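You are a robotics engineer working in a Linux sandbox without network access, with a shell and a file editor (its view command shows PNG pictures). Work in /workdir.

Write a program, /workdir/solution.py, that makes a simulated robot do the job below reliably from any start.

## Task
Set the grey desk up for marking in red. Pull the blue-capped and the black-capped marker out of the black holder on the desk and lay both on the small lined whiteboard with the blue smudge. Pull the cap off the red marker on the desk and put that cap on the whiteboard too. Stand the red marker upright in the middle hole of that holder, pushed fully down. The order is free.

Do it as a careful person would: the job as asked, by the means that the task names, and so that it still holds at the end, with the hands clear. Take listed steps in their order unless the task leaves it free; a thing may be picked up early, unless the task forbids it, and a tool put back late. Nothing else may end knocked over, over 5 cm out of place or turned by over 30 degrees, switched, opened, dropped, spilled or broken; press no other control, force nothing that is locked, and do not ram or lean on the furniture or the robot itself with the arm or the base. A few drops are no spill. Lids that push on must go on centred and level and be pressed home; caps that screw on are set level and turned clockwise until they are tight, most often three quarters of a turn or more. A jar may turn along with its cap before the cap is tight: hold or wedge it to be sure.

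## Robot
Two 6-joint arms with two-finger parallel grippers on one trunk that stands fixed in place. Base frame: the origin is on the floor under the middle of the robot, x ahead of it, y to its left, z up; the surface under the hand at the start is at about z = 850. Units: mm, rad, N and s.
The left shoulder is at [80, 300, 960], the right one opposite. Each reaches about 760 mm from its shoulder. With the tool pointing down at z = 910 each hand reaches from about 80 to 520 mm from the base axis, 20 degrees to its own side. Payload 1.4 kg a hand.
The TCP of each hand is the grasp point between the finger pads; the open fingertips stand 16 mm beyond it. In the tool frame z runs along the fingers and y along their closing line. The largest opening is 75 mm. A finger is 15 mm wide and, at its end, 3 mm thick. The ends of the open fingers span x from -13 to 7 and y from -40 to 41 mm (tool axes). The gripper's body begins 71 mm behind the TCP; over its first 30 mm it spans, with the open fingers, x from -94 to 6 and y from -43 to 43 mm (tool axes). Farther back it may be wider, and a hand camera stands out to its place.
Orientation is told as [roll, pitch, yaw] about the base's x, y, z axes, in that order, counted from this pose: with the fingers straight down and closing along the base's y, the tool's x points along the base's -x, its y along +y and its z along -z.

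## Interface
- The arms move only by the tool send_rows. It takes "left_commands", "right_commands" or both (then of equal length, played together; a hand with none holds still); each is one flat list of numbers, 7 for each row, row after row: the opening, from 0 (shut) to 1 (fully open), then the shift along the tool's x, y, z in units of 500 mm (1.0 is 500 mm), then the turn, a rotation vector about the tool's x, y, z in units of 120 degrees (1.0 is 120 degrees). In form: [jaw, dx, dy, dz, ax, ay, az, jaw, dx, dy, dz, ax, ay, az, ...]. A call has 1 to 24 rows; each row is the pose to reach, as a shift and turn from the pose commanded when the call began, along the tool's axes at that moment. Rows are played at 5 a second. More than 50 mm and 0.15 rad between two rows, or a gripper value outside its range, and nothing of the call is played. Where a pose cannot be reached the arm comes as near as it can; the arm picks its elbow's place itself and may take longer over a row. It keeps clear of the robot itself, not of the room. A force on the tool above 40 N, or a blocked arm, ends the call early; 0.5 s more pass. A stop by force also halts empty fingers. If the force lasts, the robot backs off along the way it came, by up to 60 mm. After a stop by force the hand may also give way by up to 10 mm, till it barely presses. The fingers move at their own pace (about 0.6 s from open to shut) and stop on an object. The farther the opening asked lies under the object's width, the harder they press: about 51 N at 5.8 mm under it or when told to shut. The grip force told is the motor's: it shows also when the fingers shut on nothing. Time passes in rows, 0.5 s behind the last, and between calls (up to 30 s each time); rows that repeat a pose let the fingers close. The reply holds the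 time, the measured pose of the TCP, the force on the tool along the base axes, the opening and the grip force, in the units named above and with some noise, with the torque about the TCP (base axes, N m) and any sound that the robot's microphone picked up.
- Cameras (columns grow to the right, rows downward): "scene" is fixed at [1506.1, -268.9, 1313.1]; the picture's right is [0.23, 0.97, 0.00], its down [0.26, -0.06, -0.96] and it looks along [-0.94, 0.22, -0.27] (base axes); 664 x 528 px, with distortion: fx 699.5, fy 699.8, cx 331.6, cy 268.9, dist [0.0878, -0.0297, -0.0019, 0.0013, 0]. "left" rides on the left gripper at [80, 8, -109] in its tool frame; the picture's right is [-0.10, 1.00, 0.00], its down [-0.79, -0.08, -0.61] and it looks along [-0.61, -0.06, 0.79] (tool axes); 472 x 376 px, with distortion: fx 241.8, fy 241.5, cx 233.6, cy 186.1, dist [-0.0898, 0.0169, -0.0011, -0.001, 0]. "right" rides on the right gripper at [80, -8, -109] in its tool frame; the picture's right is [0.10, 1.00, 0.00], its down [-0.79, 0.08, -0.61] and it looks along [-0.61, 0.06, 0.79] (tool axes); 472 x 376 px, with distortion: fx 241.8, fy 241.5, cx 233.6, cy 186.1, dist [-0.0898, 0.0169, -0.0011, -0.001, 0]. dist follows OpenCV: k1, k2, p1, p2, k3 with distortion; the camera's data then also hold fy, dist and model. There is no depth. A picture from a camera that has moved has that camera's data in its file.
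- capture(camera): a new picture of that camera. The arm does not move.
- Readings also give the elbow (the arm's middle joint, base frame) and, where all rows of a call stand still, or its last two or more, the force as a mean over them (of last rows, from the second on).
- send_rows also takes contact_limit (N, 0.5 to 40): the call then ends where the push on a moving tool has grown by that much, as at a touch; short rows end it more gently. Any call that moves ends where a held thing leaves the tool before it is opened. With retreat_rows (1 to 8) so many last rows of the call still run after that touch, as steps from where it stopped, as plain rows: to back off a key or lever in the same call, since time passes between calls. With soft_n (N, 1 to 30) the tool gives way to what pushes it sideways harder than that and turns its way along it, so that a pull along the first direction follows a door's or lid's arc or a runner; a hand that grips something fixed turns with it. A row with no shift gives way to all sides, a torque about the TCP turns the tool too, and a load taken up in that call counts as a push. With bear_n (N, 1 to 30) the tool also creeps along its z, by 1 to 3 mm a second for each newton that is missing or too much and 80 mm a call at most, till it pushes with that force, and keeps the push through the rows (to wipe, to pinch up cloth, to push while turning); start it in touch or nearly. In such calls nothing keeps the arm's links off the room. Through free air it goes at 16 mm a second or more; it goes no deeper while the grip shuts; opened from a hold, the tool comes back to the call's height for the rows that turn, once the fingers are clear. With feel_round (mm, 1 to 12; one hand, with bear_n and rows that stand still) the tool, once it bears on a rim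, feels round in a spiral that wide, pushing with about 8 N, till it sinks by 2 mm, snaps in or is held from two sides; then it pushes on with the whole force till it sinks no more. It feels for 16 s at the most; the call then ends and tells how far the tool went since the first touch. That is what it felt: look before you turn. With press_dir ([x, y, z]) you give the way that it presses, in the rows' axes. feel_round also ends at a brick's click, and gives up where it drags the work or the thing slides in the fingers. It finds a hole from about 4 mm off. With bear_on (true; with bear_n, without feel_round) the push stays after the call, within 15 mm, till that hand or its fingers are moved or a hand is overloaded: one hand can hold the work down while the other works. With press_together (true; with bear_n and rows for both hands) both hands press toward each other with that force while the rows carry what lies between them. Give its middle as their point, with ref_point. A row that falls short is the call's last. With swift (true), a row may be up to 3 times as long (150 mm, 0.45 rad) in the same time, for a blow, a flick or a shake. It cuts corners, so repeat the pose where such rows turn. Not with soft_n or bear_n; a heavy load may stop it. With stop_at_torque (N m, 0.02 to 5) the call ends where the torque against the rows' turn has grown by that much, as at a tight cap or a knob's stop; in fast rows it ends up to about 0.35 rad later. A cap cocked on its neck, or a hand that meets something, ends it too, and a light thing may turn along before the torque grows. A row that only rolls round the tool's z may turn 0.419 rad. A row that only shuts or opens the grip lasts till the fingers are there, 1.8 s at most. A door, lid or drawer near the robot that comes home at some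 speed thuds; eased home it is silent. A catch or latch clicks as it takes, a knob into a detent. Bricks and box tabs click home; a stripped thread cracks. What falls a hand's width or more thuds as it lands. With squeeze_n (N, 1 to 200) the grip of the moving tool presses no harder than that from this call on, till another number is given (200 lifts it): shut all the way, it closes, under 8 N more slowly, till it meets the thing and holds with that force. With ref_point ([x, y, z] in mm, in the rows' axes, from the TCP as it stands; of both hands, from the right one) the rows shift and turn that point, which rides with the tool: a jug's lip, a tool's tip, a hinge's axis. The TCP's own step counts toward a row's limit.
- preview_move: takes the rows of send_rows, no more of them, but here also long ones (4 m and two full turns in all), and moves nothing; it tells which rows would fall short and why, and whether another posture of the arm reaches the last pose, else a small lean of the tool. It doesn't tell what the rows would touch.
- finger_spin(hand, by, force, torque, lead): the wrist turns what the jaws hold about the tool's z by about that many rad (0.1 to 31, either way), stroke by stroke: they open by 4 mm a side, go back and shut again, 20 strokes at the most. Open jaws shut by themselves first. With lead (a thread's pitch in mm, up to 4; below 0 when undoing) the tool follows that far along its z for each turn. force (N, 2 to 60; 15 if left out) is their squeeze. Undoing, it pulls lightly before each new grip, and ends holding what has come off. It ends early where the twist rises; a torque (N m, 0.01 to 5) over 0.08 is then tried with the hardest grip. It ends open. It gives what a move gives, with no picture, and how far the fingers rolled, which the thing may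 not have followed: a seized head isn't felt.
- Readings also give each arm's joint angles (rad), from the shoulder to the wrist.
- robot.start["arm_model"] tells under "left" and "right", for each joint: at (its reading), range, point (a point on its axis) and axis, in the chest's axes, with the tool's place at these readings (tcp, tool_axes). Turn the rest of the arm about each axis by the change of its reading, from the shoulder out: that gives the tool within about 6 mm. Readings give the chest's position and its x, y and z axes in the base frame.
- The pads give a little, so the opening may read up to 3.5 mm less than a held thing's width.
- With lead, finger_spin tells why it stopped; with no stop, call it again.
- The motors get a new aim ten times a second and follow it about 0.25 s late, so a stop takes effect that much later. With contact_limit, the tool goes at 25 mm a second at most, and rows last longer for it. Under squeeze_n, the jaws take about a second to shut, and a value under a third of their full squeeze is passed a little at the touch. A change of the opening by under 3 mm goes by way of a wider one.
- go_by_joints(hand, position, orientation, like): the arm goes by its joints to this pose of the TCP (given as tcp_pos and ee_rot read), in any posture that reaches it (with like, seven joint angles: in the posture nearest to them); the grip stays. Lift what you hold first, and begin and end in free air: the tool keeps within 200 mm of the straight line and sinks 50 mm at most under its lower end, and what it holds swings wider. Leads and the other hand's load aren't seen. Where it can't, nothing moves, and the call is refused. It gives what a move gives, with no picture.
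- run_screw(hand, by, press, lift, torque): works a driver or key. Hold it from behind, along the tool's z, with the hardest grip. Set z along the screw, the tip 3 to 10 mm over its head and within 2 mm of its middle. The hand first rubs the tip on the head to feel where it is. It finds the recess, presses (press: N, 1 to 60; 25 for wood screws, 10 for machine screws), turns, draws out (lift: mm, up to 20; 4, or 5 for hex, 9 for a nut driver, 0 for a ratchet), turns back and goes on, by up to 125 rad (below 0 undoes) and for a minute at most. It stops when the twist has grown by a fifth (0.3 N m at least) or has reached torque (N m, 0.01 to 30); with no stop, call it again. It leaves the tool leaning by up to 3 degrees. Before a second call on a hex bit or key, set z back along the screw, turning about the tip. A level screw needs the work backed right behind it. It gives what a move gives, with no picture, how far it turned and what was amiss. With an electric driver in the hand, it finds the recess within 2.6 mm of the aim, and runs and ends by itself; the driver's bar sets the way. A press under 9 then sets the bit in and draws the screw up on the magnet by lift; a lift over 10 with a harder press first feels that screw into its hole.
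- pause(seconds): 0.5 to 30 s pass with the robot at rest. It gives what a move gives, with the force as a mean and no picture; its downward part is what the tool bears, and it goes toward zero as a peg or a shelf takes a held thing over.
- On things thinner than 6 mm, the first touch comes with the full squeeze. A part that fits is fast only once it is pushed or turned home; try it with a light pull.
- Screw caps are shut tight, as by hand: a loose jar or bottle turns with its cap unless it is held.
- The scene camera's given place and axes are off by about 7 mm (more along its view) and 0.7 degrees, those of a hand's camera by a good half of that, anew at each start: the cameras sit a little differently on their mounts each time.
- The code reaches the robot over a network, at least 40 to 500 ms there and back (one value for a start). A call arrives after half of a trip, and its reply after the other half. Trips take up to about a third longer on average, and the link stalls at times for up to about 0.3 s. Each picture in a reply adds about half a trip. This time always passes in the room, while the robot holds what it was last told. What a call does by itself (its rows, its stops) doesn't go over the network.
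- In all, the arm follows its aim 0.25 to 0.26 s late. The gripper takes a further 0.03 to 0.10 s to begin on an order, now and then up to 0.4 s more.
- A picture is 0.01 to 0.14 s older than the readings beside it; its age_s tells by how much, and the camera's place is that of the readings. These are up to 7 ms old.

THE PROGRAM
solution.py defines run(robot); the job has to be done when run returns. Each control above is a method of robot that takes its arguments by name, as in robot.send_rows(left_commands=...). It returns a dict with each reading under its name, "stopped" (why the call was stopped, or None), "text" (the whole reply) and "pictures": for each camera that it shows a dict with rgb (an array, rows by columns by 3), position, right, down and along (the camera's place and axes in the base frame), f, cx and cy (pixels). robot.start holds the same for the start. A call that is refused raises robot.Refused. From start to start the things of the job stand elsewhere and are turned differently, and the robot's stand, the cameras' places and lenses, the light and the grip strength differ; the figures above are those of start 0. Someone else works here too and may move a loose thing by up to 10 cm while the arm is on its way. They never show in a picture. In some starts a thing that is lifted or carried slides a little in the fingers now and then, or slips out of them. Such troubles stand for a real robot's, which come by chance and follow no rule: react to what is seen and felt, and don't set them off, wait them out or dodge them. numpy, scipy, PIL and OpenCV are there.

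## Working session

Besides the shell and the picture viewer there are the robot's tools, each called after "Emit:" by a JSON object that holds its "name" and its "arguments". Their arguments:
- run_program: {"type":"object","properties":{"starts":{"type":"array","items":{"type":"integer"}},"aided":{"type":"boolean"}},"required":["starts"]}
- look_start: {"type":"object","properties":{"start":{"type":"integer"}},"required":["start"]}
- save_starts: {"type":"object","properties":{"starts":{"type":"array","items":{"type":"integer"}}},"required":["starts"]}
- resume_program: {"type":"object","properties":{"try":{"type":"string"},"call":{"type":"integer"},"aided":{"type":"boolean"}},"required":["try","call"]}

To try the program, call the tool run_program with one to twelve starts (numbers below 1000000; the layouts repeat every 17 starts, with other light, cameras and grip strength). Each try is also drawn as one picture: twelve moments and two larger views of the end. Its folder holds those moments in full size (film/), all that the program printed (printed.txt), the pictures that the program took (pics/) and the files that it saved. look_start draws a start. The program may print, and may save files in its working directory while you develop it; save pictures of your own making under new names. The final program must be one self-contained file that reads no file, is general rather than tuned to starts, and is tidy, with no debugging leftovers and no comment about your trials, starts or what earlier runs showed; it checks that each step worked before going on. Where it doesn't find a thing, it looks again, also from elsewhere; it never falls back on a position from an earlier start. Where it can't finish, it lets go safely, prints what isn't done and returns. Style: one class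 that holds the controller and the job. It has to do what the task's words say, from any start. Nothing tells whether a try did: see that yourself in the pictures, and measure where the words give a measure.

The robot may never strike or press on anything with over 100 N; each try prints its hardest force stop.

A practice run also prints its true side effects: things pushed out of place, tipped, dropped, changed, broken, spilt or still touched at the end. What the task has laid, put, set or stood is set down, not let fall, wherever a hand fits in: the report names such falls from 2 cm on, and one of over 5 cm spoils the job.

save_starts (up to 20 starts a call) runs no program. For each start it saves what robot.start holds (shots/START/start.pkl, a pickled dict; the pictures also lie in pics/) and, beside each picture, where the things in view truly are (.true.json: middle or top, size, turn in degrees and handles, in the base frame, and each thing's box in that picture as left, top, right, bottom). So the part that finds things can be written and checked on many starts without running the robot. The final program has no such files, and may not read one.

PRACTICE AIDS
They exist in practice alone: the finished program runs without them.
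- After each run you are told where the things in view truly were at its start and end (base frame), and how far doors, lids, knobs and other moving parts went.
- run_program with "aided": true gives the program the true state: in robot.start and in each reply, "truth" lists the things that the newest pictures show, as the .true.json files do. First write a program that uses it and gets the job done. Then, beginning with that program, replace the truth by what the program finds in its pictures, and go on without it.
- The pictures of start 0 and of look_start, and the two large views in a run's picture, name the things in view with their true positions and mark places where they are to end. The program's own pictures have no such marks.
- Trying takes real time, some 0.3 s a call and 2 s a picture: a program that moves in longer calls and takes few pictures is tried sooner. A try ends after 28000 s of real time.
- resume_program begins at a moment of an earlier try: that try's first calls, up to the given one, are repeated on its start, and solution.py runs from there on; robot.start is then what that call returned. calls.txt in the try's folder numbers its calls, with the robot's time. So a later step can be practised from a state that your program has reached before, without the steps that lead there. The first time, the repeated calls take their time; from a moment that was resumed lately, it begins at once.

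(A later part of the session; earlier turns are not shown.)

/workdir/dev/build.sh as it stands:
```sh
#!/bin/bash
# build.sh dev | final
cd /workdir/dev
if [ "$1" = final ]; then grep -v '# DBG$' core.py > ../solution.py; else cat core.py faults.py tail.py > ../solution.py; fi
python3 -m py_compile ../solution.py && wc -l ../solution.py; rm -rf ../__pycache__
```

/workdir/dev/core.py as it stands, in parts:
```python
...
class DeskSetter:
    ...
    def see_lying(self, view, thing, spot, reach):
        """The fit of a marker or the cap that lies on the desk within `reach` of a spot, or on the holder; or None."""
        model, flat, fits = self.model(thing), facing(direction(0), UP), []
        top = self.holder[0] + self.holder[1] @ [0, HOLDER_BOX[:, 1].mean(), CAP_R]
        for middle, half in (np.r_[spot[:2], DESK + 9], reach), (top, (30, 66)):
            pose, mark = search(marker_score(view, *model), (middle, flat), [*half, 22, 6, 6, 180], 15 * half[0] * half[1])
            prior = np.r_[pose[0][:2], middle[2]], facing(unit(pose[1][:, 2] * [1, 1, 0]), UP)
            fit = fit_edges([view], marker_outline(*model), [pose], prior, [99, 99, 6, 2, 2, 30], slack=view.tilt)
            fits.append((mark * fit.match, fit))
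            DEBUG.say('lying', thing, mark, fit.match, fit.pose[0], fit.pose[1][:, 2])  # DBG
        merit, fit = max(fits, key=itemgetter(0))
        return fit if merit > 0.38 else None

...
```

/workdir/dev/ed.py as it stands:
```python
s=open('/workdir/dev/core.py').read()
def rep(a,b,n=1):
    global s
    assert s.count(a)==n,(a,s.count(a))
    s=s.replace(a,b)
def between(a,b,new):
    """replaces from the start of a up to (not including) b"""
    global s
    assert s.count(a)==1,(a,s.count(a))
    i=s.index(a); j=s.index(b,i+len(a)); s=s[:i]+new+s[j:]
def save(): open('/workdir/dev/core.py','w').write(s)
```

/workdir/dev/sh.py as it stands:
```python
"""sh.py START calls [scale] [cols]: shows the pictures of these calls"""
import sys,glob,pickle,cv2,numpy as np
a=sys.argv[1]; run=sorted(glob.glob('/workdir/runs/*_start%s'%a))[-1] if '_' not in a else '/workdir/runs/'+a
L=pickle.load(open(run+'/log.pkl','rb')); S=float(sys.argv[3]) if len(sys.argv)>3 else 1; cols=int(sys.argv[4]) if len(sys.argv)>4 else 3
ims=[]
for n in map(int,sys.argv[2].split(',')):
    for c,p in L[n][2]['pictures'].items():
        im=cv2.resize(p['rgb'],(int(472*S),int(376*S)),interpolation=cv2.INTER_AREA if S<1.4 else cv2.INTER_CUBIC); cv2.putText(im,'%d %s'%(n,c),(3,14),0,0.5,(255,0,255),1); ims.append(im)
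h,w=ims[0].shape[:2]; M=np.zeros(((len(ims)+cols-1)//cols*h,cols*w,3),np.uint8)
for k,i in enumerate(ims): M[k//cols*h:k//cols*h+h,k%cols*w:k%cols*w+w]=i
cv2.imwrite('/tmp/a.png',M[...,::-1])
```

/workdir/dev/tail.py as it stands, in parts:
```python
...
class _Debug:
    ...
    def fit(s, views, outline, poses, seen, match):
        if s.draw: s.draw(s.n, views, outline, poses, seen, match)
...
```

```bash
cd /workdir; python3 - <<'EOF'
import glob,re,numpy as np
R=[]
for f in sorted(glob.glob('runs/01[4-7]_*/debug.txt')):
    for m in re.finditer(r'\[(\d+)\] lying (\w+) (\S+) (\S+) \[(.*?)\]',open(f).read()):
        R.append((float(m[3])**2*float(m[4]),m[2],m[3],m[4],f.split('/')[1],m[1],m[5]))
R.sort()
print(len(R))
for r in R[:26]: print('%.2f'%r[0],*r[1:])
EOF
```

```text
149
0.00 blue 0.00 0.00 016_start114 59  590.49 -162.59  858.99
0.00 blue 0.00 0.01 015_start98 7  522.15 -138.53  858.58
0.00 blue 0.00 0.03 016_start114 8  586.7  -163.9   859.03
0.03 blue 0.45 0.16 016_start114 5 403.62 220.46 859.47
0.05 blue 0.59 0.15 016_start114 56 394.05 193.19 858.37
0.06 black 0.76 0.11 016_start114 13 549.76 -85.19 858.45
0.07 black 0.73 0.14 016_start114 26 353.   201.72 859.56
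0.12 black 0.77 0.20 016_start114 21 545.7  -61.81 859.07
0.13 blue 0.52 0.49 015_start98 51 762.13  59.55 859.8 
0.15 black 0.78 0.24 015_start98 13 703.45 103.02 858.54
0.15 black 0.76 0.26 016_start114 105 368.51 185.44 869.68
0.15 black 0.83 0.22 016_start114 103 658.06 -11.79 859.07
0.17 black 0.80 0.26 015_start98 16 632.6   51.23 857.18
0.19 black 0.83 0.27 016_start114 95 676.58  -6.97 862.73
0.19 black 0.82 0.28 016_start114 16 670.31  -6.85 858.71
0.20 black 0.82 0.30 016_start114 19 758.98 100.23 858.29
0.21 black 0.83 0.30 016_start114 91  702.54 -109.81  860.64
0.21 black 0.91 0.25 016_start114 108  738.25 -466.87  859.2 
0.21 black 0.84 0.30 015_start102 70 741.99 -68.85 857.03
0.22 black 0.83 0.32 016_start114 29  740.71 -504.09  858.88
0.23 black 0.84 0.32 016_start114 24 677.14 -29.19 857.87
0.24 black 0.88 0.31 016_start114 100 367.46 116.88 860.65
0.30 black 0.86 0.41 016_start114 98 674.3  -99.68 861.73
0.57 black 0.95 0.63 017_start12023 154 515.13 184.02 859.95
0.60 black 0.91 0.72 015_start107 151 518.84 258.75 856.45
0.66 black 0.95 0.73 015_start106 158 484.27 184.04 860.79
```

```bash
cd /workdir/dev; python3 - <<'EOF'
from ed import *
rep("fits.append((mark * fit.match, fit))","fits.append((mark ** 2 * fit.match, fit))")
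rep("return fit if merit > 0.38 else None","return fit if merit > 0.4 else None")
save()
EOF
cat > faults.py <<'EOF'
FAULTS = {
 0: [('blue', 'lay travel', 0, 0.7), ('cap', 'lay travel', 0, 0.5)],
 1: [('blue', 'pull steer', 0, 0.6), ('open red', 'park', 0, 0.5)],
 2: [('black', 'lay travel', 0, 0.15), ('red', 'uncap travel', 0, 0.6)],
 4: [('black', 'lay travel', 0, 0.8), ('open red', 'stand_red travel', 0, 0.5)],
 5: [('red', 'pick steer', 0, 0.9), ('cap', 'uncap steer', 0, 0.5)],
 6: [('blue', 'lay travel', 0, 0.4), ('red', 'uncap travel', 0, 1.0)],
 7: [('black', 'pull steer', 1, 0.3), ('open red', 'stand_red steer', 0, 0.9)],
 8: [('black', 'pull steer', 0, 0.45), ('open red', 'stand_red travel', 0, 0.4)],
 9: [('red', 'uncap travel', 0, 0.3), ('cap', 'lay travel', 0, 0.8)],
 13: [('blue', 'pull steer', 1, 0.5), ('open red', 'stand_red travel', 0, 0.2)],
}
EOF
./build.sh dev
```

```text
1463 ../solution.py
```

Emit:
{"name": "run_program", "arguments": {"starts": [153,154,155,157,158,159,160,161,162,166], "aided": true}}

```text
start 153: the program ran to its end; ended at 297 s after 212 calls; force stops 0; side effects: none; picture: runs/019_start153/film.png
truly, at the start (base frame, mm): blue marker middle [600.0, -43.0, 948.0], turned -90.0 degrees; lap whiteboard middle [463.0, 185.0, 852.0], turned -92.0 degrees; black marker middle [600.0, -120.0, 948.0], turned -50.0 degrees; red marker middle [519.0, -134.0, 856.0], turned 0.0 degrees; lap whiteboard top [463.0, 185.0, 855.0], turned -92.0 degrees; desk marker holder second hole top [600.0, -81.0, 882.0], turned -90.0 degrees; marker cap middle [519.0, -78.0, 857.0], turned 0.0 degrees; marker cap middle [600.0, -120.0, 1004.0], turned -50.0 degrees; desk marker holder middle [600.0, -70.0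, 881.0], turned -90.0 degrees; marker cap middle [600.0, -43.0, 1004.0], turned -90.0 degrees; board cleaner spray middle [720.0, 505.0, 962.0], turned 60.0 degrees; board eraser middle [710.0, 65.0, 865.0], turned -6.0 degrees
truly, at the end (base frame, mm): blue marker middle [440.0, 177.0, 861.0], turned -167.0 degrees; lap whiteboard middle [461.0, 185.0, 852.0], turned -92.0 degrees; black marker middle [488.0, 222.0, 861.0], turned -168.0 degrees; red marker middle [601.0, -81.0, 948.0], turned -97.0 degrees; lap whiteboard top [461.0, 185.0, 855.0], turned -92.0 degrees; desk marker holder second hole top [600.0, -81.0, 882.0], turned -90.0 degrees; marker cap middle [498.0, 167.0, 862.0], turned -168.0 degrees; marker cap middle [397.0, 131.0, 862.0], turned 0.0 degrees; marker cap middle [450.0, 121.0, 862.0], turned -167.0 degrees; desk marker holder middle [600.0, -70.0, 881.0], turned -90.0 degrees; board cleaner spray middle [720.0, 505.0, 962.0], turned 60.0 degrees; board eraser middle [710.0, 65.0, 865.0], turned -6.0 degrees; pendant reset key middle [752.0, -534.0, 897.0], slid to -0.0 (shut 0.0, open 2.0); teach pendant middle [799.0, -513.0, 881.0], turned -89.0 degrees; used paper cup middle [825.0, 510.0, 906.0], turned -90.0 degrees
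truly, parts that move: board cleaner spray trigger turns from 0 (shut) to 20 (open) degrees: -0 at the start, -0 to -0 on the way, -0 at the end; pendant reset key slides from 0 (shut) to 2 (open) mm: -0 at the start, -0 to -0 on the way, -0 at the end; laptop space bar slides from 0 (shut) to 2 (open) mm: -0 at the start, -0 to -0 on the way, -0 at the end
   FAULT [37] blue lay travel 0 0.7
Could not lay blue on the whiteboard: blue slipped out of the fingers.
   !! [126] heard: pop
   FAULT [131] cap lay travel 0 0.5
   !! [131] heard: thud, thud
Could not lay cap on the whiteboard: cap slipped out of the fingers.
The desk is set up.
calls 213 pictures 80 real s 645 cpu 41

start 154: the program ran to its end; ended at 1416 s after 608 calls; force stops 0; side effects: none; picture: runs/019_start154/film.png
truly, at the start (base frame, mm): blue marker middle [600.0, -93.0, 948.0], turned -90.0 degrees; lap whiteboard middle [468.0, 86.0, 852.0], turned 2.0 degrees; black marker middle [600.0, -170.0, 948.0], turned -50.0 degrees; red marker middle [519.0, -184.0, 856.0], turned 0.0 degrees; lap whiteboard top [468.0, 86.0, 855.0], turned 2.0 degrees; desk marker holder second hole top [600.0, -131.0, 882.0], turned -90.0 degrees; marker cap middle [519.0, -128.0, 857.0], turned 0.0 degrees; marker cap middle [600.0, -170.0, 1004.0], turned -50.0 degrees; desk marker holder middle [600.0, -120.0, 881.0], turned -90.0 degrees; marker cap middle [600.0, -93.0, 1004.0], turned -90.0 degrees; board cleaner spray middle [720.0, 455.0, 962.0], turned 60.0 degrees; board eraser middle [710.0, 15.0, 865.0], turned -6.0 degrees
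truly, at the end (base frame, mm): blue marker middle [490.0, 128.0, 861.0], turned 150.0 degrees; lap whiteboard middle [468.0, 86.0, 852.0], turned 2.0 degrees; black marker middle [410.0, 87.0, 861.0], turned 152.0 degrees; red marker middle [507.0, -127.0, 885.0], turned 144.0 degrees; lap whiteboard top [468.0, 86.0, 855.0], turned 2.0 degrees; desk marker holder second hole top [591.0, -122.0, 882.0], turned -85.0 degrees; marker cap middle [371.0, 128.0, 862.0], turned 150.0 degrees; marker cap middle [462.0, 79.0, 862.0], turned 150.0 degrees; desk marker holder middle [590.0, -110.0, 881.0], turned -85.0 degrees; marker cap middle [383.0, 38.0, 862.0], turned 152.0 degrees; board eraser middle [710.0, 15.0, 865.0], turned -6.0 degrees; used paper cup middle [825.0, 460.0, 906.0], turned -90.0 degrees; pendant reset key middle [752.0, -584.0, 897.0], slid to -0.0 (shut 0.0, open 2.0)
truly, parts that move: board cleaner spray trigger turns from 0 (shut) to 20 (open) degrees: -0 at the start, -0 to -0 on the way, -0 at the end; pendant reset key slides from 0 (shut) to 2 (open) mm: -0 at the start, -0 to -0 on the way, -0 at the end; laptop space bar slides from 0 (shut) to 2 (open) mm: -0 at the start, -0 to -0 on the way, -0 at the end
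   FAULT [34] blue pull steer 0 0.6
   !! [104] heard: pop
   FAULT [106] open red park 0 0.5
Could not lay cap on the whiteboard: red slipped out of the fingers.
Could not stand red in the middle hole: red is not where it was seen.
Could not stand red in the middle hole: red was not found.
Could not stand red in the middle hole: red is not where it was seen.
Could not stand red in the middle hole: red was not found.
Could not stand red in the middle hole: red was not found.
Could not stand red in the middle hole: red was not found.
Could not stand red in the middle hole: red is not where it was seen.
Could not stand red in the middle hole: red is not where it was seen.
Could not stand red in the middle hole: red is not where it was seen.
Could not stand red in the middle hole: red was not found.
Could not stand red in the middle hole: red was not found.
Could not stand red in the middle hole: red is not where it was seen.
Not done: stand red in the middle hole; check the desk.
calls 609 pictures 245 real s 2282 cpu 304

start 155: the program ran to its end; ended at 914 s after 607 calls; force stops 0; side effects: none; picture: runs/019_start155/film.png
truly, at the start (base frame, mm): blue marker middle [550.0, -43.0, 948.0], turned -90.0 degrees; lap whiteboard middle [442.0, 252.0, 852.0], turned 2.0 degrees; black marker middle [550.0, -120.0, 948.0], turned -50.0 degrees; red marker middle [469.0, -134.0, 856.0], turned 0.0 degrees; lap whiteboard top [442.0, 252.0, 855.0], turned 2.0 degrees; desk marker holder second hole top [550.0, -81.0, 882.0], turned -90.0 degrees; marker cap middle [469.0, -78.0, 857.0], turned 0.0 degrees; marker cap middle [550.0, -120.0, 1004.0], turned -50.0 degrees; desk marker holder middle [550.0, -70.0, 881.0], turned -90.0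 degrees; marker cap middle [550.0, -43.0, 1004.0], turned -90.0 degrees; board eraser middle [660.0, 65.0, 865.0], turned -6.0 degrees; board cleaner spray middle [670.0, 505.0, 962.0], turned 60.0 degrees; pendant reset key middle [702.0, -534.0, 897.0], slid to -0.0 (shut 0.0, open 2.0); teach pendant middle [749.0, -513.0, 881.0], turned -89.0 degrees; used paper cup middle [775.0, 510.0, 906.0], turned -90.0 degrees
truly, at the end (base frame, mm): lap whiteboard middle [442.0, 252.0, 852.0], turned 2.0 degrees; red marker middle [426.0, -67.0, 855.0], turned -150.0 degrees; desk marker holder second hole top [563.0, -79.0, 882.0], turned -85.0 degrees; marker cap middle [380.0, 314.0, 862.0], turned -90.0 degrees; desk marker holder middle [562.0, -68.0, 881.0], turned -85.0 degrees; board eraser middle [660.0, 65.0, 865.0], turned -6.0 degrees; pendant reset key middle [702.0, -534.0, 897.0], slid to -0.0 (shut 0.0, open 2.0); teach pendant middle [749.0, -513.0, 881.0], turned -89.0 degrees; used paper cup middle [775.0, 510.0, 906.0], turned -90.0 degrees
truly, parts that move: pendant reset key slides from 0 (shut) to 2 (open) mm: -0 at the start, -0 to -0 on the way, -0 at the end; board cleaner spray trigger turns from 0 (shut) to 20 (open) degrees: -0 at the start, -0 to -0 on the way, -0 at the end; laptop space bar slides from 0 (shut) to 2 (open) mm: -0 at the start, -0 to -0 on the way, -0 at the end
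   FAULT [99] black lay travel 0 0.15
   !! [99] heard: thud
Could not lay black on the whiteboard: black slipped out of the fingers.
   FAULT [191] red uncap travel 0 0.6
   !! [191] heard: thud
Could not pull the cap off red: red slipped out of the fingers.
   !! [255] heard: pop
Could not stand red in the middle hole: the right hand cannot reach the holder.
Could not stand red in the middle hole: the red marker does not show at the holder.
Could not stand red in the middle hole: the red marker does not show at the holder.
Could not stand red in the middle hole: the red marker does not show at the holder.
Could not stand red in the middle hole: the red marker does not show at the holder.
Could not stand red in the middle hole: the red marker does not show at the holder.
Could not stand red in the middle hole: the red marker does not show at the holder.
Could not stand red in the middle hole: the red marker does not show at the holder.
Could not stand red in the middle hole: the red marker does not show at the holder.
Could not stand red in the middle hole: the red marker does not show at the holder.
Could not stand red in the middle hole: the red marker does not show at the holder.
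Could not stand red in the middle hole: the red marker does not show at the holder.
Not done: stand red in the middle hole; check the desk.
calls 608 pictures 208 real s 2045 cpu 169

start 157: the program ran to its end; ended at 385 s after 243 calls; force stops 0; side effects: none; picture: runs/019_start157/film.png
truly, at the start (base frame, mm): blue marker middle [600.0, -43.0, 948.0], turned -90.0 degrees; lap whiteboard middle [466.0, 182.0, 852.0], turned 0.0 degrees; black marker middle [600.0, -120.0, 948.0], turned -50.0 degrees; red marker middle [519.0, -134.0, 856.0], turned 0.0 degrees; lap whiteboard top [466.0, 182.0, 855.0], turned 0.0 degrees; desk marker holder second hole top [600.0, -81.0, 882.0], turned -90.0 degrees; marker cap middle [519.0, -78.0, 857.0], turned 0.0 degrees; marker cap middle [600.0, -120.0, 1004.0], turned -50.0 degrees; desk marker holder middle [600.0, -70.0, 881.0], turned -90.0 degrees; marker cap middle [600.0, -43.0, 1004.0], turned -90.0 degrees; board cleaner spray middle [720.0, 505.0, 962.0], turned 60.0 degrees; board eraser middle [710.0, 65.0, 865.0], turned -6.0 degrees; pendant reset key middle [752.0, -534.0, 897.0], slid to -0.0 (shut 0.0, open 2.0)
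truly, at the end (base frame, mm): blue marker middle [443.0, 176.0, 861.0], turned -40.0 degrees; lap whiteboard middle [466.0, 182.0, 852.0], turned 0.0 degrees; black marker middle [525.0, 186.0, 861.0], turned 150.0 degrees; red marker middle [602.0, -81.0, 948.0], turned -95.0 degrees; lap whiteboard top [466.0, 182.0, 855.0], turned 0.0 degrees; desk marker holder second hole top [601.0, -81.0, 882.0], turned -90.0 degrees; marker cap middle [401.0, 225.0, 862.0], turned 90.0 degrees; marker cap middle [479.0, 219.0, 862.0], turned -40.0 degrees; marker cap middle [497.0, 137.0, 862.0], turned 150.0 degrees; desk marker holder middle [601.0, -70.0, 881.0], turned -90.0 degrees; board cleaner spray middle [720.0, 505.0, 962.0], turned 60.0 degrees; board eraser middle [710.0, 65.0, 865.0], turned -6.0 degrees; pendant reset key middle [752.0, -534.0, 897.0], slid to -0.0 (shut 0.0, open 2.0); teach pendant middle [799.0, -513.0, 881.0], turned -89.0 degrees; used paper cup middle [825.0, 510.0, 906.0], turned -90.0 degrees
truly, parts that move: pendant reset key slides from 0 (shut) to 2 (open) mm: -0 at the start, -0 to -0 on the way, -0 at the end; board cleaner spray trigger turns from 0 (shut) to 20 (open) degrees: -0 at the start, -0 to -0 on the way, -0 at the end; laptop space bar slides from 0 (shut) to 2 (open) mm: -0 at the start, -0 to -0 on the way, -0 at the end
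   FAULT [66] black lay travel 0 0.8
Could not lay black on the whiteboard: black slipped out of the fingers.
   !! [130] heard: pop
   FAULT [148] open red stand_red travel 0 0.5
Could not stand red in the middle hole: red slipped out of the fingers.
The desk is set up.
calls 244 pictures 89 real s 805 cpu 64

start 158: the program ran to its end; ended at 278 s after 216 calls; force stops 0; side effects: none; picture: runs/019_start158/film.png
truly, at the start (base frame, mm): blue marker middle [550.0, -43.0, 948.0], turned -90.0 degrees; lap whiteboard middle [471.0, 255.0, 852.0], turned 176.0 degrees; black marker middle [550.0, -120.0, 948.0], turned -50.0 degrees; red marker middle [469.0, -134.0, 856.0], turned 0.0 degrees; lap whiteboard top [471.0, 255.0, 855.0], turned 176.0 degrees; desk marker holder second hole top [550.0, -81.0, 882.0], turned -90.0 degrees; marker cap middle [469.0, -78.0, 857.0], turned 0.0 degrees; marker cap middle [550.0, -120.0, 1004.0], turned -50.0 degrees; desk marker holder middle [550.0, -70.0, 881.0], turned -90.0 degrees; marker cap middle [550.0, -43.0, 1004.0], turned -90.0 degrees; board eraser middle [660.0, 65.0, 865.0], turned -6.0 degrees; board cleaner spray middle [670.0, 505.0, 962.0], turned 60.0 degrees; pendant reset key middle [702.0, -534.0, 897.0], slid to -0.0 (shut 0.0, open 2.0); teach pendant middle [749.0, -513.0, 881.0], turned -89.0 degrees; used paper cup middle [775.0, 510.0, 906.0], turned -90.0 degrees
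truly, at the end (base frame, mm): blue marker middle [440.0, 266.0, 861.0], turned -150.0 degrees; lap whiteboard middle [470.0, 255.0, 852.0], turned 176.0 degrees; black marker middle [492.0, 261.0, 861.0], turned -149.0 degrees; red marker middle [552.0, -79.0, 948.0], turned -134.0 degrees; lap whiteboard top [470.0, 255.0, 855.0], turned 176.0 degrees; desk marker holder second hole top [551.0, -81.0, 882.0], turned -90.0 degrees; marker cap middle [468.0, 218.0, 862.0], turned -150.0 degrees; marker cap middle [392.0, 221.0, 862.0], turned 40.0 degrees; marker cap middle [520.0, 213.0, 862.0], turned -149.0 degrees; desk marker holder middle [551.0, -69.0, 881.0], turned -90.0 degrees; board cleaner spray trigger middle [655.0, 478.0, 1030.0], turned to -0.0 degrees (shut 0.0, open 20.0); board cleaner spray middle [670.0, 505.0, 962.0], turned 60.0 degrees; board eraser middle [660.0, 65.0, 865.0], turned -6.0 degrees; pendant reset key middle [702.0, -534.0, 897.0], slid to -0.0 (shut 0.0, open 2.0); teach pendant middle [749.0, -513.0, 881.0], turned -89.0 degrees; used paper cup middle [775.0, 510.0, 906.0], turned -90.0 degrees
truly, parts that move: pendant reset key slides from 0 (shut) to 2 (open) mm: -0 at the start, -0 to -0 on the way, -0 at the end; board cleaner spray trigger turns from 0 (shut) to 20 (open) degrees: -0 at the start, -0 to -0 on the way, -0 at the end; laptop space bar slides from 0 (shut) to 2 (open) mm: -0 at the start, -0 to -0 on the way, -0 at the end
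   FAULT [94] red pick steer 0 0.9
Could not pull the cap off red: red slipped out of the fingers.
   !! [127] heard: pop
   FAULT [128] cap uncap steer 0 0.5
   !! [128] heard: thud
Could not pull the cap off red: cap slipped out of the fingers.
Could not lay cap on the whiteboard: the fingers missed cap (gap 0 mm).
The desk is set up.
calls 217 pictures 79 real s 628 cpu 40

start 159: the program ran to its end; ended at 392 s after 203 calls; force stops 0; side effects: none; picture: runs/019_start159/film.png
truly, at the start (base frame, mm): blue marker middle [550.0, -43.0, 948.0], turned -90.0 degrees; lap whiteboard middle [465.0, 188.0, 852.0], turned -93.0 degrees; black marker middle [550.0, -120.0, 948.0], turned -50.0 degrees; red marker middle [469.0, -134.0, 856.0], turned 0.0 degrees; lap whiteboard top [465.0, 188.0, 855.0], turned -93.0 degrees; desk marker holder second hole top [550.0, -81.0, 882.0], turned -90.0 degrees; marker cap middle [469.0, -78.0, 857.0], turned 0.0 degrees; marker cap middle [550.0, -120.0, 1004.0], turned -50.0 degrees; desk marker holder middle [550.0, -70.0, 881.0], turned -90.0 degrees; marker cap middle [550.0, -43.0, 1004.0], turned -90.0 degrees; board cleaner spray middle [670.0, 505.0, 962.0], turned 60.0 degrees; board eraser middle [660.0, 65.0, 865.0], turned -6.0 degrees; pendant reset key middle [702.0, -534.0, 897.0], slid to -0.0 (shut 0.0, open 2.0); teach pendant middle [749.0, -513.0, 881.0], turned -89.0 degrees; used paper cup middle [775.0, 510.0, 906.0], turned -90.0 degrees
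truly, at the end (base frame, mm): blue marker middle [466.0, 185.0, 861.0], turned 121.0 degrees; lap whiteboard middle [465.0, 189.0, 852.0], turned -93.0 degrees; black marker middle [470.0, 113.0, 861.0], turned 119.0 degrees; red marker middle [553.0, -79.0, 948.0], turned 91.0 degrees; lap whiteboard top [465.0, 189.0, 855.0], turned -93.0 degrees; desk marker holder second hole top [551.0, -81.0, 882.0], turned -90.0 degrees; marker cap middle [439.0, 248.0, 862.0], turned -100.0 degrees; marker cap middle [514.0, 213.0, 862.0], turned 121.0 degrees; marker cap middle [519.0, 141.0, 862.0], turned 119.0 degrees; desk marker holder middle [551.0, -69.0, 881.0], turned -90.0 degrees; board cleaner spray middle [670.0, 505.0, 962.0], turned 60.0 degrees; board eraser middle [660.0, 65.0, 865.0], turned -6.0 degrees; pendant reset key middle [702.0, -534.0, 897.0], slid to -0.0 (shut 0.0, open 2.0); teach pendant middle [749.0, -513.0, 881.0], turned -89.0 degrees; used paper cup middle [775.0, 510.0, 906.0], turned -90.0 degrees
truly, parts that move: pendant reset key slides from 0 (shut) to 2 (open) mm: -0 at the start, -0 to -0 on the way, -0 at the end; board cleaner spray trigger turns from 0 (shut) to 20 (open) degrees: -0 at the start, -0 to -0 on the way, -0 at the end; laptop space bar slides from 0 (shut) to 2 (open) mm: -0 at the start, -0 to -0 on the way, -0 at the end
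   FAULT [41] blue lay travel 0 0.4
Could not lay blue on the whiteboard: blue slipped out of the fingers.
   FAULT [123] red uncap travel 0 1.0
   !! [123] heard: thud, thud
Could not pull the cap off red: red slipped out of the fingers.
   !! [153] heard: pop
The desk is set up.
calls 204 pictures 76 real s 764 cpu 45

start 160: the program ran to its end; ended at 1096 s after 524 calls; force stops 0; side effects: desk marker black/cap was dropped, not set down; picture: runs/019_start160/film.png
truly, at the start (base frame, mm): blue marker middle [550.0, -43.0, 948.0], turned -90.0 degrees; lap whiteboard middle [438.0, 208.0, 852.0], turned -104.0 degrees; black marker middle [550.0, -120.0, 948.0], turned -50.0 degrees; red marker middle [469.0, -134.0, 856.0], turned 0.0 degrees; lap whiteboard top [438.0, 208.0, 855.0], turned -104.0 degrees; desk marker holder second hole top [550.0, -81.0, 882.0], turned -90.0 degrees; marker cap middle [469.0, -78.0, 857.0], turned 0.0 degrees; marker cap middle [550.0, -120.0, 1004.0], turned -50.0 degrees; desk marker holder middle [550.0, -70.0, 881.0], turned -90.0 degrees; marker cap middle [550.0, -43.0, 1004.0], turned -90.0 degrees; board cleaner spray middle [670.0, 505.0, 962.0], turned 60.0 degrees; board eraser middle [660.0, 65.0, 865.0], turned -6.0 degrees; pendant reset key middle [702.0, -534.0, 897.0], slid to -0.0 (shut 0.0, open 2.0); teach pendant middle [749.0, -513.0, 881.0], turned -89.0 degrees; used paper cup middle [775.0, 510.0, 906.0], turned -90.0 degrees
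truly, at the end (base frame, mm): blue marker middle [438.0, 203.0, 861.0], turned -20.0 degrees; lap whiteboard middle [437.0, 208.0, 852.0], turned -104.0 degrees; black marker middle [479.0, 175.0, 861.0], turned -21.0 degrees; red marker middle [674.0, -80.0, 855.0], turned -90.0 degrees; lap whiteboard top [437.0, 208.0, 855.0], turned -104.0 degrees; desk marker holder second hole top [552.0, -82.0, 882.0], turned -89.0 degrees; marker cap middle [457.0, 255.0, 862.0], turned -20.0 degrees; marker cap middle [405.0, 247.0, 862.0], turned 160.0 degrees; marker cap middle [498.0, 228.0, 862.0], turned -21.0 degrees; desk marker holder middle [551.0, -70.0, 881.0], turned -89.0 degrees; board eraser middle [660.0, 65.0, 865.0], turned -6.0 degrees; pendant reset key middle [702.0, -534.0, 897.0], slid to -0.0 (shut 0.0, open 2.0); teach pendant middle [749.0, -513.0, 881.0], turned -89.0 degrees; used paper cup middle [775.0, 510.0, 906.0], turned -90.0 degrees
truly, parts that move: pendant reset key slides from 0 (shut) to 2 (open) mm: -0 at the start, -0 to -0 on the way, -0 at the end; board cleaner spray trigger turns from 0 (shut) to 20 (open) degrees: -0 at the start, -0 to -0 on the way, -0 at the end; laptop space bar slides from 0 (shut) to 2 (open) mm: -0 at the start, -0 to -0 on the way, -0 at the end; pendant teach switch turns from 0 (shut) to 70 (open) degrees: 0 at the start, 0 to 0 on the way, 0 at the end
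   FAULT [65] black pull steer 0 0.3
Could not lay black on the whiteboard: black slipped out of the fingers.
Could not lay black on the whiteboard: black was not found.
Could not lay black on the whiteboard: black was not found.
   !! [154] heard: pop
   !! [173] heard: thud
   FAULT [178] open red stand_red steer 0 0.9
   !! [178] heard: thud
Could not stand red in the middle hole: red slipped out of the fingers.
Could not stand red in the middle hole: red was not found.
Could not stand red in the middle hole: red was not found.
Could not stand red in the middle hole: red was not found.
Could not stand red in the middle hole: red was not found.
Could not stand red in the middle hole: red was not found.
Could not stand red in the middle hole: red was not found.
Could not stand red in the middle hole: red was not found.
Could not stand red in the middle hole: red was not found.
Could not stand red in the middle hole: red was not found.
Could not stand red in the middle hole: red was not found.
Could not stand red in the middle hole: red was not found.
Not done: stand red in the middle hole; check the desk.
calls 525 pictures 217 real s 1975 cpu 295

start 161: the program ran to its end; ended at 270 s after 184 calls; force stops 0; side effects: none; picture: runs/019_start161/film.png
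truly, at the start (base frame, mm): blue marker middle [600.0, -93.0, 948.0], turned -90.0 degrees; lap whiteboard middle [471.0, 176.0, 852.0], turned 104.0 degrees; black marker middle [600.0, -170.0, 948.0], turned -50.0 degrees; red marker middle [519.0, -184.0, 856.0], turned 0.0 degrees; lap whiteboard top [471.0, 176.0, 855.0], turned 104.0 degrees; desk marker holder second hole top [600.0, -131.0, 882.0], turned -90.0 degrees; marker cap middle [519.0, -128.0, 857.0], turned 0.0 degrees; marker cap middle [600.0, -170.0, 1004.0], turned -50.0 degrees; desk marker holder middle [600.0, -120.0, 881.0], turned -90.0 degrees; marker cap middle [600.0, -93.0, 1004.0], turned -90.0 degrees; board cleaner spray middle [720.0, 455.0, 962.0], turned 60.0 degrees; board eraser middle [710.0, 15.0, 865.0], turned -6.0 degrees
truly, at the end (base frame, mm): blue marker middle [458.0, 171.0, 861.0], turned -9.0 degrees; lap whiteboard middle [471.0, 176.0, 852.0], turned 104.0 degrees; black marker middle [512.0, 161.0, 861.0], turned 173.0 degrees; red marker middle [601.0, -130.0, 948.0], turned -25.0 degrees; lap whiteboard top [471.0, 176.0, 855.0], turned 104.0 degrees; desk marker holder second hole top [599.0, -131.0, 882.0], turned -90.0 degrees; marker cap middle [418.0, 226.0, 862.0], turned 161.0 degrees; marker cap middle [467.0, 227.0, 862.0], turned -9.0 degrees; marker cap middle [504.0, 105.0, 862.0], turned 173.0 degrees; desk marker holder middle [599.0, -120.0, 881.0], turned -90.0 degrees; board cleaner spray trigger middle [705.0, 428.0, 1030.0], turned to -0.0 degrees (shut 0.0, open 20.0); board cleaner spray middle [720.0, 455.0, 962.0], turned 60.0 degrees; board eraser middle [710.0, 15.0, 865.0], turned -6.0 degrees; used paper cup middle [825.0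, 460.0, 906.0], turned -90.0 degrees; pendant reset key middle [752.0, -584.0, 897.0], slid to -0.0 (shut 0.0, open 2.0)
truly, parts that move: board cleaner spray trigger turns from 0 (shut) to 20 (open) degrees: -0 at the start, -0 to -0 on the way, -0 at the end; pendant reset key slides from 0 (shut) to 2 (open) mm: -0 at the start, -0 to -0 on the way, -0 at the end; laptop space bar slides from 0 (shut) to 2 (open) mm: -0 at the start, -0 to -0 on the way, -0 at the end
   FAULT [63] black pull steer 0 0.45
   !! [107] heard: pop
   FAULT [127] open red stand_red travel 0 0.4
Could not stand red in the middle hole: red slipped out of the fingers.
The desk is set up.
calls 185 pictures 71 real s 574 cpu 37

start 162: the program ran to its end; ended at 249 s after 187 calls; force stops 0; side effects: none; picture: runs/019_start162/film.png
truly, at the start (base frame, mm): blue marker middle [550.0, -43.0, 948.0], turned -90.0 degrees; lap whiteboard middle [458.0, 159.0, 852.0], turned -90.0 degrees; black marker middle [550.0, -120.0, 948.0], turned -50.0 degrees; red marker middle [469.0, -134.0, 856.0], turned 0.0 degrees; lap whiteboard top [458.0, 159.0, 855.0], turned -90.0 degrees; desk marker holder second hole top [550.0, -81.0, 882.0], turned -90.0 degrees; marker cap middle [469.0, -78.0, 857.0], turned 0.0 degrees; marker cap middle [550.0, -120.0, 1004.0], turned -50.0 degrees; desk marker holder middle [550.0, -70.0, 881.0], turned -90.0 degrees; marker cap middle [550.0, -43.0, 1004.0], turned -90.0 degrees; board eraser middle [660.0, 65.0, 865.0], turned -6.0 degrees; board cleaner spray middle [670.0, 505.0, 962.0], turned 60.0 degrees; pendant reset key middle [702.0, -534.0, 897.0], slid to -0.0 (shut 0.0, open 2.0); teach pendant middle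 [749.0, -513.0, 881.0], turned -89.0 degrees; used paper cup middle [775.0, 510.0, 906.0], turned -90.0 degrees
truly, at the end (base frame, mm): blue marker middle [464.0, 153.0, 861.0], turned -10.0 degrees; lap whiteboard middle [457.0, 159.0, 852.0], turned -90.0 degrees; black marker middle [424.0, 196.0, 861.0], turned 171.0 degrees; red marker middle [553.0, -80.0, 948.0], turned -98.0 degrees; lap whiteboard top [457.0, 159.0, 855.0], turned -90.0 degrees; desk marker holder second hole top [551.0, -81.0, 882.0], turned -90.0 degrees; marker cap middle [474.0, 208.0, 862.0], turned -10.0 degrees; marker cap middle [413.0, 141.0, 862.0], turned 171.0 degrees; marker cap middle [520.0, 129.0, 862.0], turned 170.0 degrees; desk marker holder middle [551.0, -70.0, 881.0], turned -90.0 degrees; board cleaner spray middle [670.0, 505.0, 962.0], turned 60.0 degrees; board eraser middle [660.0, 65.0, 865.0], turned -6.0 degrees; pendant reset key middle [702.0, -534.0, 897.0], slid to -0.0 (shut 0.0, open 2.0); teach pendant middle [749.0, -513.0, 881.0], turned -89.0 degrees; used paper cup middle [775.0, 510.0, 906.0], turned -90.0 degrees
truly, parts that move: pendant reset key slides from 0 (shut) to 2 (open) mm: -0 at the start, -0 to -0 on the way, -0 at the end; board cleaner spray trigger turns from 0 (shut) to 20 (open) degrees: -0 at the start, -0 to -0 on the way, -0 at the end; laptop space bar slides from 0 (shut) to 2 (open) mm: -0 at the start, -0 to -0 on the way, -0 at the end
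   FAULT [100] red uncap travel 0 0.3
Could not pull the cap off red: red slipped out of the fingers.
Could not pull the cap off red: red is not where it was seen.
   !! [139] heard: pop
   FAULT [144] cap lay travel 0 0.8
The desk is set up.
calls 188 pictures 71 real s 606 cpu 39

start 166: the program ran to its end; ended at 455 s after 315 calls; force stops 0; side effects: none; picture: runs/019_start166/film.png
truly, at the start (base frame, mm): blue marker middle [550.0, 7.0, 948.0], turned -90.0 degrees; lap whiteboard middle [456.0, 301.0, 852.0], turned -172.0 degrees; black marker middle [550.0, -70.0, 948.0], turned -50.0 degrees; red marker middle [469.0, -84.0, 856.0], turned 0.0 degrees; lap whiteboard top [456.0, 301.0, 855.0], turned -172.0 degrees; desk marker holder second hole top [550.0, -31.0, 882.0], turned -90.0 degrees; marker cap middle [469.0, -28.0, 857.0], turned 0.0 degrees; marker cap middle [550.0, -70.0, 1004.0], turned -50.0 degrees; desk marker holder middle [550.0, -20.0, 881.0], turned -90.0 degrees; board eraser middle [660.0, 115.0, 865.0], turned -6.0 degrees; marker cap middle [550.0, 7.0, 1004.0], turned -90.0 degrees; pendant reset key middle [702.0, -484.0, 897.0], slid to -0.0 (shut 0.0, open 2.0); board cleaner spray middle [670.0, 555.0, 962.0], turned 60.0 degrees; teach pendant middle [749.0, -463.0, 881.0], turned -89.0 degrees
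truly, at the end (base frame, mm): blue marker middle [514.0, 304.0, 861.0], turned -33.0 degrees; lap whiteboard middle [456.0, 301.0, 852.0], turned -172.0 degrees; black marker middle [457.0, 296.0, 861.0], turned -27.0 degrees; red marker middle [553.0, -28.0, 948.0], turned -126.0 degrees; lap whiteboard top [456.0, 301.0, 855.0], turned -172.0 degrees; desk marker holder second hole top [551.0, -30.0, 882.0], turned -90.0 degrees; marker cap middle [409.0, 340.0, 862.0], turned 101.0 degrees; marker cap middle [485.0, 345.0, 862.0], turned -27.0 degrees; marker cap middle [542.0, 353.0, 862.0], turned -32.0 degrees; board eraser middle [660.0, 115.0, 865.0], turned -6.0 degrees; desk marker holder middle [551.0, -19.0, 881.0], turned -90.0 degrees; pendant reset key middle [702.0, -484.0, 897.0], slid to -0.0 (shut 0.0, open 2.0); board cleaner spray middle [670.0, 555.0, 962.0], turned 60.0 degrees; teach pendant middle [749.0, -463.0, 881.0], turned -89.0 degrees; mug middle [805.0, 100.0, 897.0], turned 110.0 degrees
truly, parts that move: pendant reset key slides from 0 (shut) to 2 (open) mm: -0 at the start, -0 to -0 on the way, -0 at the end; board cleaner spray trigger turns from 0 (shut) to 20 (open) degrees: -0 at the start, -0 to -0 on the way, -0 at the end; laptop space bar slides from 0 (shut) to 2 (open) mm: -0 at the start, -0 to -0 on the way, -0 at the end; pendant teach switch turns from 0 (shut) to 70 (open) degrees: 0 at the start, 0 to 0 on the way, 0 at the end
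   FAULT [34] blue pull steer 0 0.5
Could not lay blue on the whiteboard: blue slipped out of the fingers.
Could not lay blue on the whiteboard: blue was not found.
Could not lay blue on the whiteboard: blue was not found.
   !! [110] heard: thud
   !! [149] heard: pop
   FAULT [167] open red stand_red travel 0 0.2
Could not stand red in the middle hole: red slipped out of the fingers.
Could not check the desk: the left hand does not see the holder.
Could not stand red in the middle hole: the left hand does not see the holder.
Could not stand red in the middle hole: the left hand does not see the holder.
Could not stand red in the middle hole: the left hand does not see the holder.
Could not stand red in the middle hole: the left hand does not see the holder.
Could not stand red in the middle hole: the left hand does not see the holder.
Could not stand red in the middle hole: the left hand does not see the holder.
Not done: stand red in the middle hole; check the desk.
calls 316 pictures 138 real s 937 cpu 85
```

```bash
cd /workdir; s=166; grep -v '^\[[0-9]*\] steer' runs/019_start$s/debug.txt | cut -c1-140 | grep -B14 -A16 -m1 'Could not check'; echo; grep -v '^\[[0-9]*\] steer' runs/019_start$s/debug.txt | cut -c1-140 | grep -A14 -m1 'FAULT'
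```

```text
[269] grip blue 0.98 0.80 0.80 [ 2.51 -0.27 12.57] [-1.    0.01 -0.  ] was [ 3.  0. 10.] [-1. -0. -0.] slid [ 2.49 -0.29 12.72] [-1.    0.01
        T blue marker [515.0, 307.0, 897.0] yaw -30.0 tilt 90
[270] travel left [516.4  313.21 908.9 ] err [1.22 3.17 0.35] route 10 27.09 23.23
[271] whiteboard 0.81 [456.41 302.07 862.09] 8.12
[272] grip blue 0.98 0.79 0.79 [ 2.49 -0.31 12.63] [-1.    0.01 -0.01] was [ 2.51 -0.   12.57] [-1.  0. -0.] slid [ 2.49 -0.31 12.64] [-1.  
        T blue marker [511.0, 304.0, 875.0] yaw -27.0 tilt 91
        T blue marker [510.0, 303.0, 870.0] yaw -27.0 tilt 91
        T blue marker [513.0, 304.0, 869.0] yaw -28.0 tilt 91
        T blue marker [511.0, 304.0, 863.0] yaw -27.0 tilt 91
        T blue marker [513.0, 304.0, 862.0] yaw -28.0 tilt 91
[280] ===== check the desk
[281] holder 0.79 [557.13 -31.81 921.72] 0.86
[282] holder 0.79 [556.76 -31.68 921.51] 0.88
[283] holder 0.00 [557.13 -31.81 912.  ] 0.86
Could not check the desk: the left hand does not see the holder.
[284] ===== stand red in the middle hole
[285] holder 0.79 [557.03 -31.78 921.66] 0.85
[286] holder 0.80 [556.79 -31.7  921.52] 0.86
[286] standing red 0.96 0.00 [-38.5  38.5]
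[287] holder 0.80 [556.79 -31.71 921.52] 0.87
[288] holder 0.81 [556.88 -31.75 921.58] 0.86
[289] holder 0.00 [556.79 -31.71 912.  ] 0.87
Could not stand red in the middle hole: the left hand does not see the holder.
[289] ===== stand red in the middle hole
[290] holder 0.79 [557.19 -31.83 921.74] 0.88
[291] holder 0.81 [556.74 -31.7  921.49] 0.85
[291] standing red 0.96 0.00 [-38.5  38.5]
[292] holder 0.79 [556.77 -31.73 921.52] 0.82
[293] holder 0.80 [556.85 -31.72 921.55] 0.85
[294] holder 0.00 [556.77 -31.73 912.  ] 0.82
Could not stand red in the middle hole: the left hand does not see the holder.

   FAULT [34] blue pull steer 0 0.5
        T blue marker [524.0, 21.0, 978.0] yaw -92.0 tilt 1
Could not lay blue on the whiteboard: blue slipped out of the fingers.
[34] ===== lay blue on the whiteboard
[35] whiteboard 0.97 [457.99 301.47 862.72] 8.11
[36] holder 0.74 [554.12 -32.42 920.89] 0.81
[37] holder 0.74 [554.54 -32.48 921.1 ] 0.88
[37] standing blue 0 None [  0.   38.5 -38.5]
[39] travel left [ 420.86   68.42 1029.85] err [0.46 0.51 2.64] route 0 121.68 77.52
[40] lying blue 0.72 0.24 [613.95  44.76 858.39] [ 0.45  0.9  -0.  ]
[40] lying blue 0.70 0.25 [577.03  55.73 918.02] [ 0.83  0.55 -0.  ]
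[40] holder 0.63 [553.01 -29.17 912.52] 0.67
[40] standing blue 0.61 38.50 [  0.  -38.5]
[41] travel left [440. 300. 980.] err [-2.13 -2.21  0.35] route 6 97.48 132.36
[42] travel right [ 404.84  -26.81 1019.74] err [ 1.73 -3.28  0.2 ] route 0 98.40 82.92
```

```bash
cd /workdir; s=155; grep -v '^\[[0-9]*\] steer' runs/019_start$s/debug.txt | cut -c1-150 | grep -B12 -A44 -m1 'cannot reach the holder'
```

```text
[301] holder 0.50 [552.84 -79.4  904.7 ] 0.18
[301] standing red 0.00 38.50 [-38.5]
[303] travel right [ 355.53  -93.7  1031.8 ] err [-1.25 -0.57  2.02] route 0 27.77 54.97
[304] lying red 1.00 0.79 [422.19 -56.53 856.86] [ 0.64 -0.77  0.02]
[304] lying red 0.00 0.00 [563.14 -96.7  918.5 ] [-0.85  0.52 -0.  ]
[306] travel right [423.01 -69.38 910.89] err [-0.86 -0.02 -3.8 ] route 0 37.67 57.21
[307] close_in red 1.00 0.81 [420.76 -59.55 853.58] [ 0.65 -0.76  0.04] skew [-0.59 -0.47  0.  ]
[309] close_in red 1.00 0.77 [418.83 -57.37 853.84] [ 0.65 -0.76  0.01] skew [-2.59 -2.19 -0.44]
        T red marker [414.0, -58.0, 890.0] yaw 40.0 tilt 90
[316] grip red 0.99 0.77 0.77 [ 3.88  0.36 13.02] [-0.99 -0.   -0.12] was [ 2.96  0.   10.47] [-0.99 -0.   -0.16] slid [ 3.87  0.38 13.07] [-0.99 -0. 
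[317] holder 0.24 [553.22 -43.48 896.16] 25.84
[317] holder 0.31 [379.05 508.56 939.44] -92.34
Could not stand red in the middle hole: the right hand cannot reach the holder.
        T red marker [414.0, -60.0, 935.0] yaw 40.0 tilt 90
[318] ===== stand red in the middle hole
[319] grip red 0.99 0.78 0.78 [ 3.85  0.42 13.21] [-0.99 -0.01 -0.12] was [ 3.88  0.   13.02] [-0.99 -0.   -0.12] slid [ 3.85  0.41 13.21] [-0.99 -0.0
[320] holder 0.29 [381.   511.9  938.33] -92.62
[320] holder 0.66 [551.64 -80.41 905.53] -0.11
        T red marker [548.0, -82.0, 1013.0] yaw 89.0 tilt 2
[321] travel right [ 540.33  -86.07 1028.45] err [-2.55  0.05 -1.42] route 24 74.70 37.83
[323] travel left [ 457.86   32.31 1053.38] err [ 1.46  0.9  -2.64] route 0 97.24 49.36
[324] holder 0.77 [551.99 -80.02 905.29] -0.12
[325] holder 0.92 [548.56 -83.07 912.18] 0.09
[325] sight 2 0.74 0.60 tail [-3.72 -2.41 35.83] axis [-0.    0.07  1.  ] c66 [ -3.78   2.27 101.66]
        T red marker [552.0, -85.0, 994.0] yaw 89.0 tilt 4
[327] holder 0.73 [551.72 -80.22 905.44] -0.19
[328] holder 0.91 [548.52 -83.13 912.29] -0.00
[328] sight 2 0.74 0.83 tail [ 0.42 -1.46 16.69] axis [0. 0. 1.] c66 [ 0.56 -1.13 82.69]
        T red marker [553.0, -86.0, 990.0] yaw 89.0 tilt 4
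        T red marker [553.0, -86.0, 984.0] yaw 89.0 tilt 4
        T red marker [553.0, -86.0, 981.0] yaw 89.0 tilt 4
        T red marker [552.0, -86.0, 971.0] yaw 89.0 tilt 3
[332] entered [-0.42 -0.09 -6.35]
        T red marker [553.0, -85.0, 958.0] yaw 89.0 tilt 3
        T red marker [553.0, -85.0, 954.0] yaw 89.0 tilt 4
        T red marker [553.0, -85.0, 951.0] yaw 89.0 tilt 3
        T red marker [553.0, -85.0, 948.0] yaw 89.0 tilt 3
[340] holder 0.43 [550.69 -81.97 906.67] 0.52
[341] holder 0.74 [550.53 -82.36 912.37] 0.63
[341] sight 2 0.50 0.63 tail [  3.55  -6.69 -28.76] axis [-0.02  0.04  1.  ] c66 [ 2.37 -4.16 37.18]
Could not stand red in the middle hole: the red marker does not show at the holder.
        T red marker [554.0, -84.0, 994.0] yaw 90.0 tilt 3
        T desk marker holder [552.0, -70.0, 881.0] yaw -89.0 tilt 0
[342] ===== stand red in the middle hole
[343] grip red 0.98 0.65 0.65 [ 3.61  0.21 13.68] [-0.99 -0.01 -0.12] was [ 3.85  0.   13.21] [-0.99 -0.   -0.12] slid [ 3.59  0.19 13.76] [-0.99 -0.0
[344] holder 0.73 [552.05 -81.17 906.13] 0.70
[345] travel left [440. 300. 980.] err [ 1.26 -0.54  2.39] route 0 97.50 66.31
        T red marker [550.0, -86.0, 1016.0] yaw 89.0 tilt 2
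[346] travel right [ 540.19  -86.81 1028.27] err [ 0.3  -2.8   1.47] route 29 60.64 20.50
[347] travel left [ 492.13   48.62 1027.9 ] err [-0.6   0.09 -2.11] route 0 99.93 70.83
[348] holder 0.71 [552.09 -81.11 906.09] 0.75
[349] holder 0.71 [550.28 -83.8  911.17] 0.59
[349] sight 2 0.74 0.82 tail [-2.76 -7.34 38.83] axis [-0.01  0.11  0.99] c66 [ -3.51  -0.21 104.44]
        T red marker [553.0, -85.0, 991.0] yaw 89.0 tilt 5
[351] holder 0.72 [553.22 -80.17 905.47] 0.60
[352] holder 0.68 [550.22 -83.8  911.15] 0.58
[352] sight 2 0.74 0.82 tail [-0.75  0.03 14.12] axis [0.01 0.   1.  ] c66 [-0.09  0.13 80.11]
```

```bash
cd /workdir/dev; python3 sh.py 155 317,325,340,341 1.3 2; grep -v '^\[[0-9]*\] steer' ../runs/019_start155/debug.txt | grep -v -E '\] (standing|wrist|mount|holder|whiteboard|travel)' | cut -c1-110 | awk '/pop/{f=1} f' | grep -E 'grip|=====|Could|sight' | head -20; grep -n -E '=====|FAULT' ../runs/019_start155/debug.txt | head -8
```

```text
[256] ===== lay cap on the whiteboard
[264] grip cap 0.97 0.37 0.40 [1.39 0.18 6.76] [-1.  -0.  -0.1] was [1.99 0.   6.17] [-1.   -0.   -0.09] slid 
[269] grip cap 0.97 0.33 0.28 [1.16 0.19 7.19] [-0.99 -0.   -0.1 ] was [1.39 0.   6.76] [-1.  -0.  -0.1] slid 
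[274] grip cap 0.98 0.17 0.32 [-2.31 -0.15 10.59] [-0.99  0.    0.16] was [1.16 0.   7.19] [-0.99 -0.   -0.1 ]
[279] grip cap 0.96 0.41 0.42 [-2.43  0.14 10.98] [-0.99 -0.    0.15] was [-2.31 -0.   10.59] [-0.99  0.    0.
[286] ===== stand red in the middle hole
[287] grip red 0.99 0.82 0.82 [ 2.    0.38 12.95] [-1.   -0.01  0.  ] was [ 2.53  0.   11.77] [-1.   -0.    0.
[289] grip red 0.99 0.84 0.84 [ 2.01  0.38 12.93] [-1.   -0.01  0.  ] was [ 2.    0.   12.95] [-1. -0.  0.] sl
[291] grip red 0.99 0.85 0.86 [ 2.15  0.43 12.8 ] [-1.   -0.01 -0.01] was [ 2.01  0.   12.93] [-1. -0.  0.] sl
[316] grip red 0.99 0.77 0.77 [ 3.88  0.36 13.02] [-0.99 -0.   -0.12] was [ 2.96  0.   10.47] [-0.99 -0.   -0.
Could not stand red in the middle hole: the right hand cannot reach the holder.
[318] ===== stand red in the middle hole
[319] grip red 0.99 0.78 0.78 [ 3.85  0.42 13.21] [-0.99 -0.01 -0.12] was [ 3.88  0.   13.02] [-0.99 -0.   -0.
[325] sight 2 0.74 0.60 tail [-3.72 -2.41 35.83] axis [-0.    0.07  1.  ] c66 [ -3.78   2.27 101.66]
[328] sight 2 0.74 0.83 tail [ 0.42 -1.46 16.69] axis [0. 0. 1.] c66 [ 0.56 -1.13 82.69]
[341] sight 2 0.50 0.63 tail [  3.55  -6.69 -28.76] axis [-0.02  0.04  1.  ] c66 [ 2.37 -4.16 37.18]
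Could not stand red in the middle hole: the red marker does not show at the holder.
[342] ===== stand red in the middle hole
[343] grip red 0.98 0.65 0.65 [ 3.61  0.21 13.68] [-0.99 -0.01 -0.12] was [ 3.85  0.   13.21] [-0.99 -0.   -0.
[349] sight 2 0.74 0.82 tail [-2.76 -7.34 38.83] axis [-0.01  0.11  0.99] c66 [ -3.51  -0.21 104.44]
8:[0] ===== get to know the desk
38:[20] ===== lay blue on the whiteboard
114:[72] ===== lay black on the whiteboard
149:   FAULT [99] black lay travel 0 0.15
153:[99] ===== lay black on the whiteboard
260:[172] ===== pull the cap off red
278:   FAULT [191] red uncap travel 0 0.6
282:[191] ===== pull the cap off red
```

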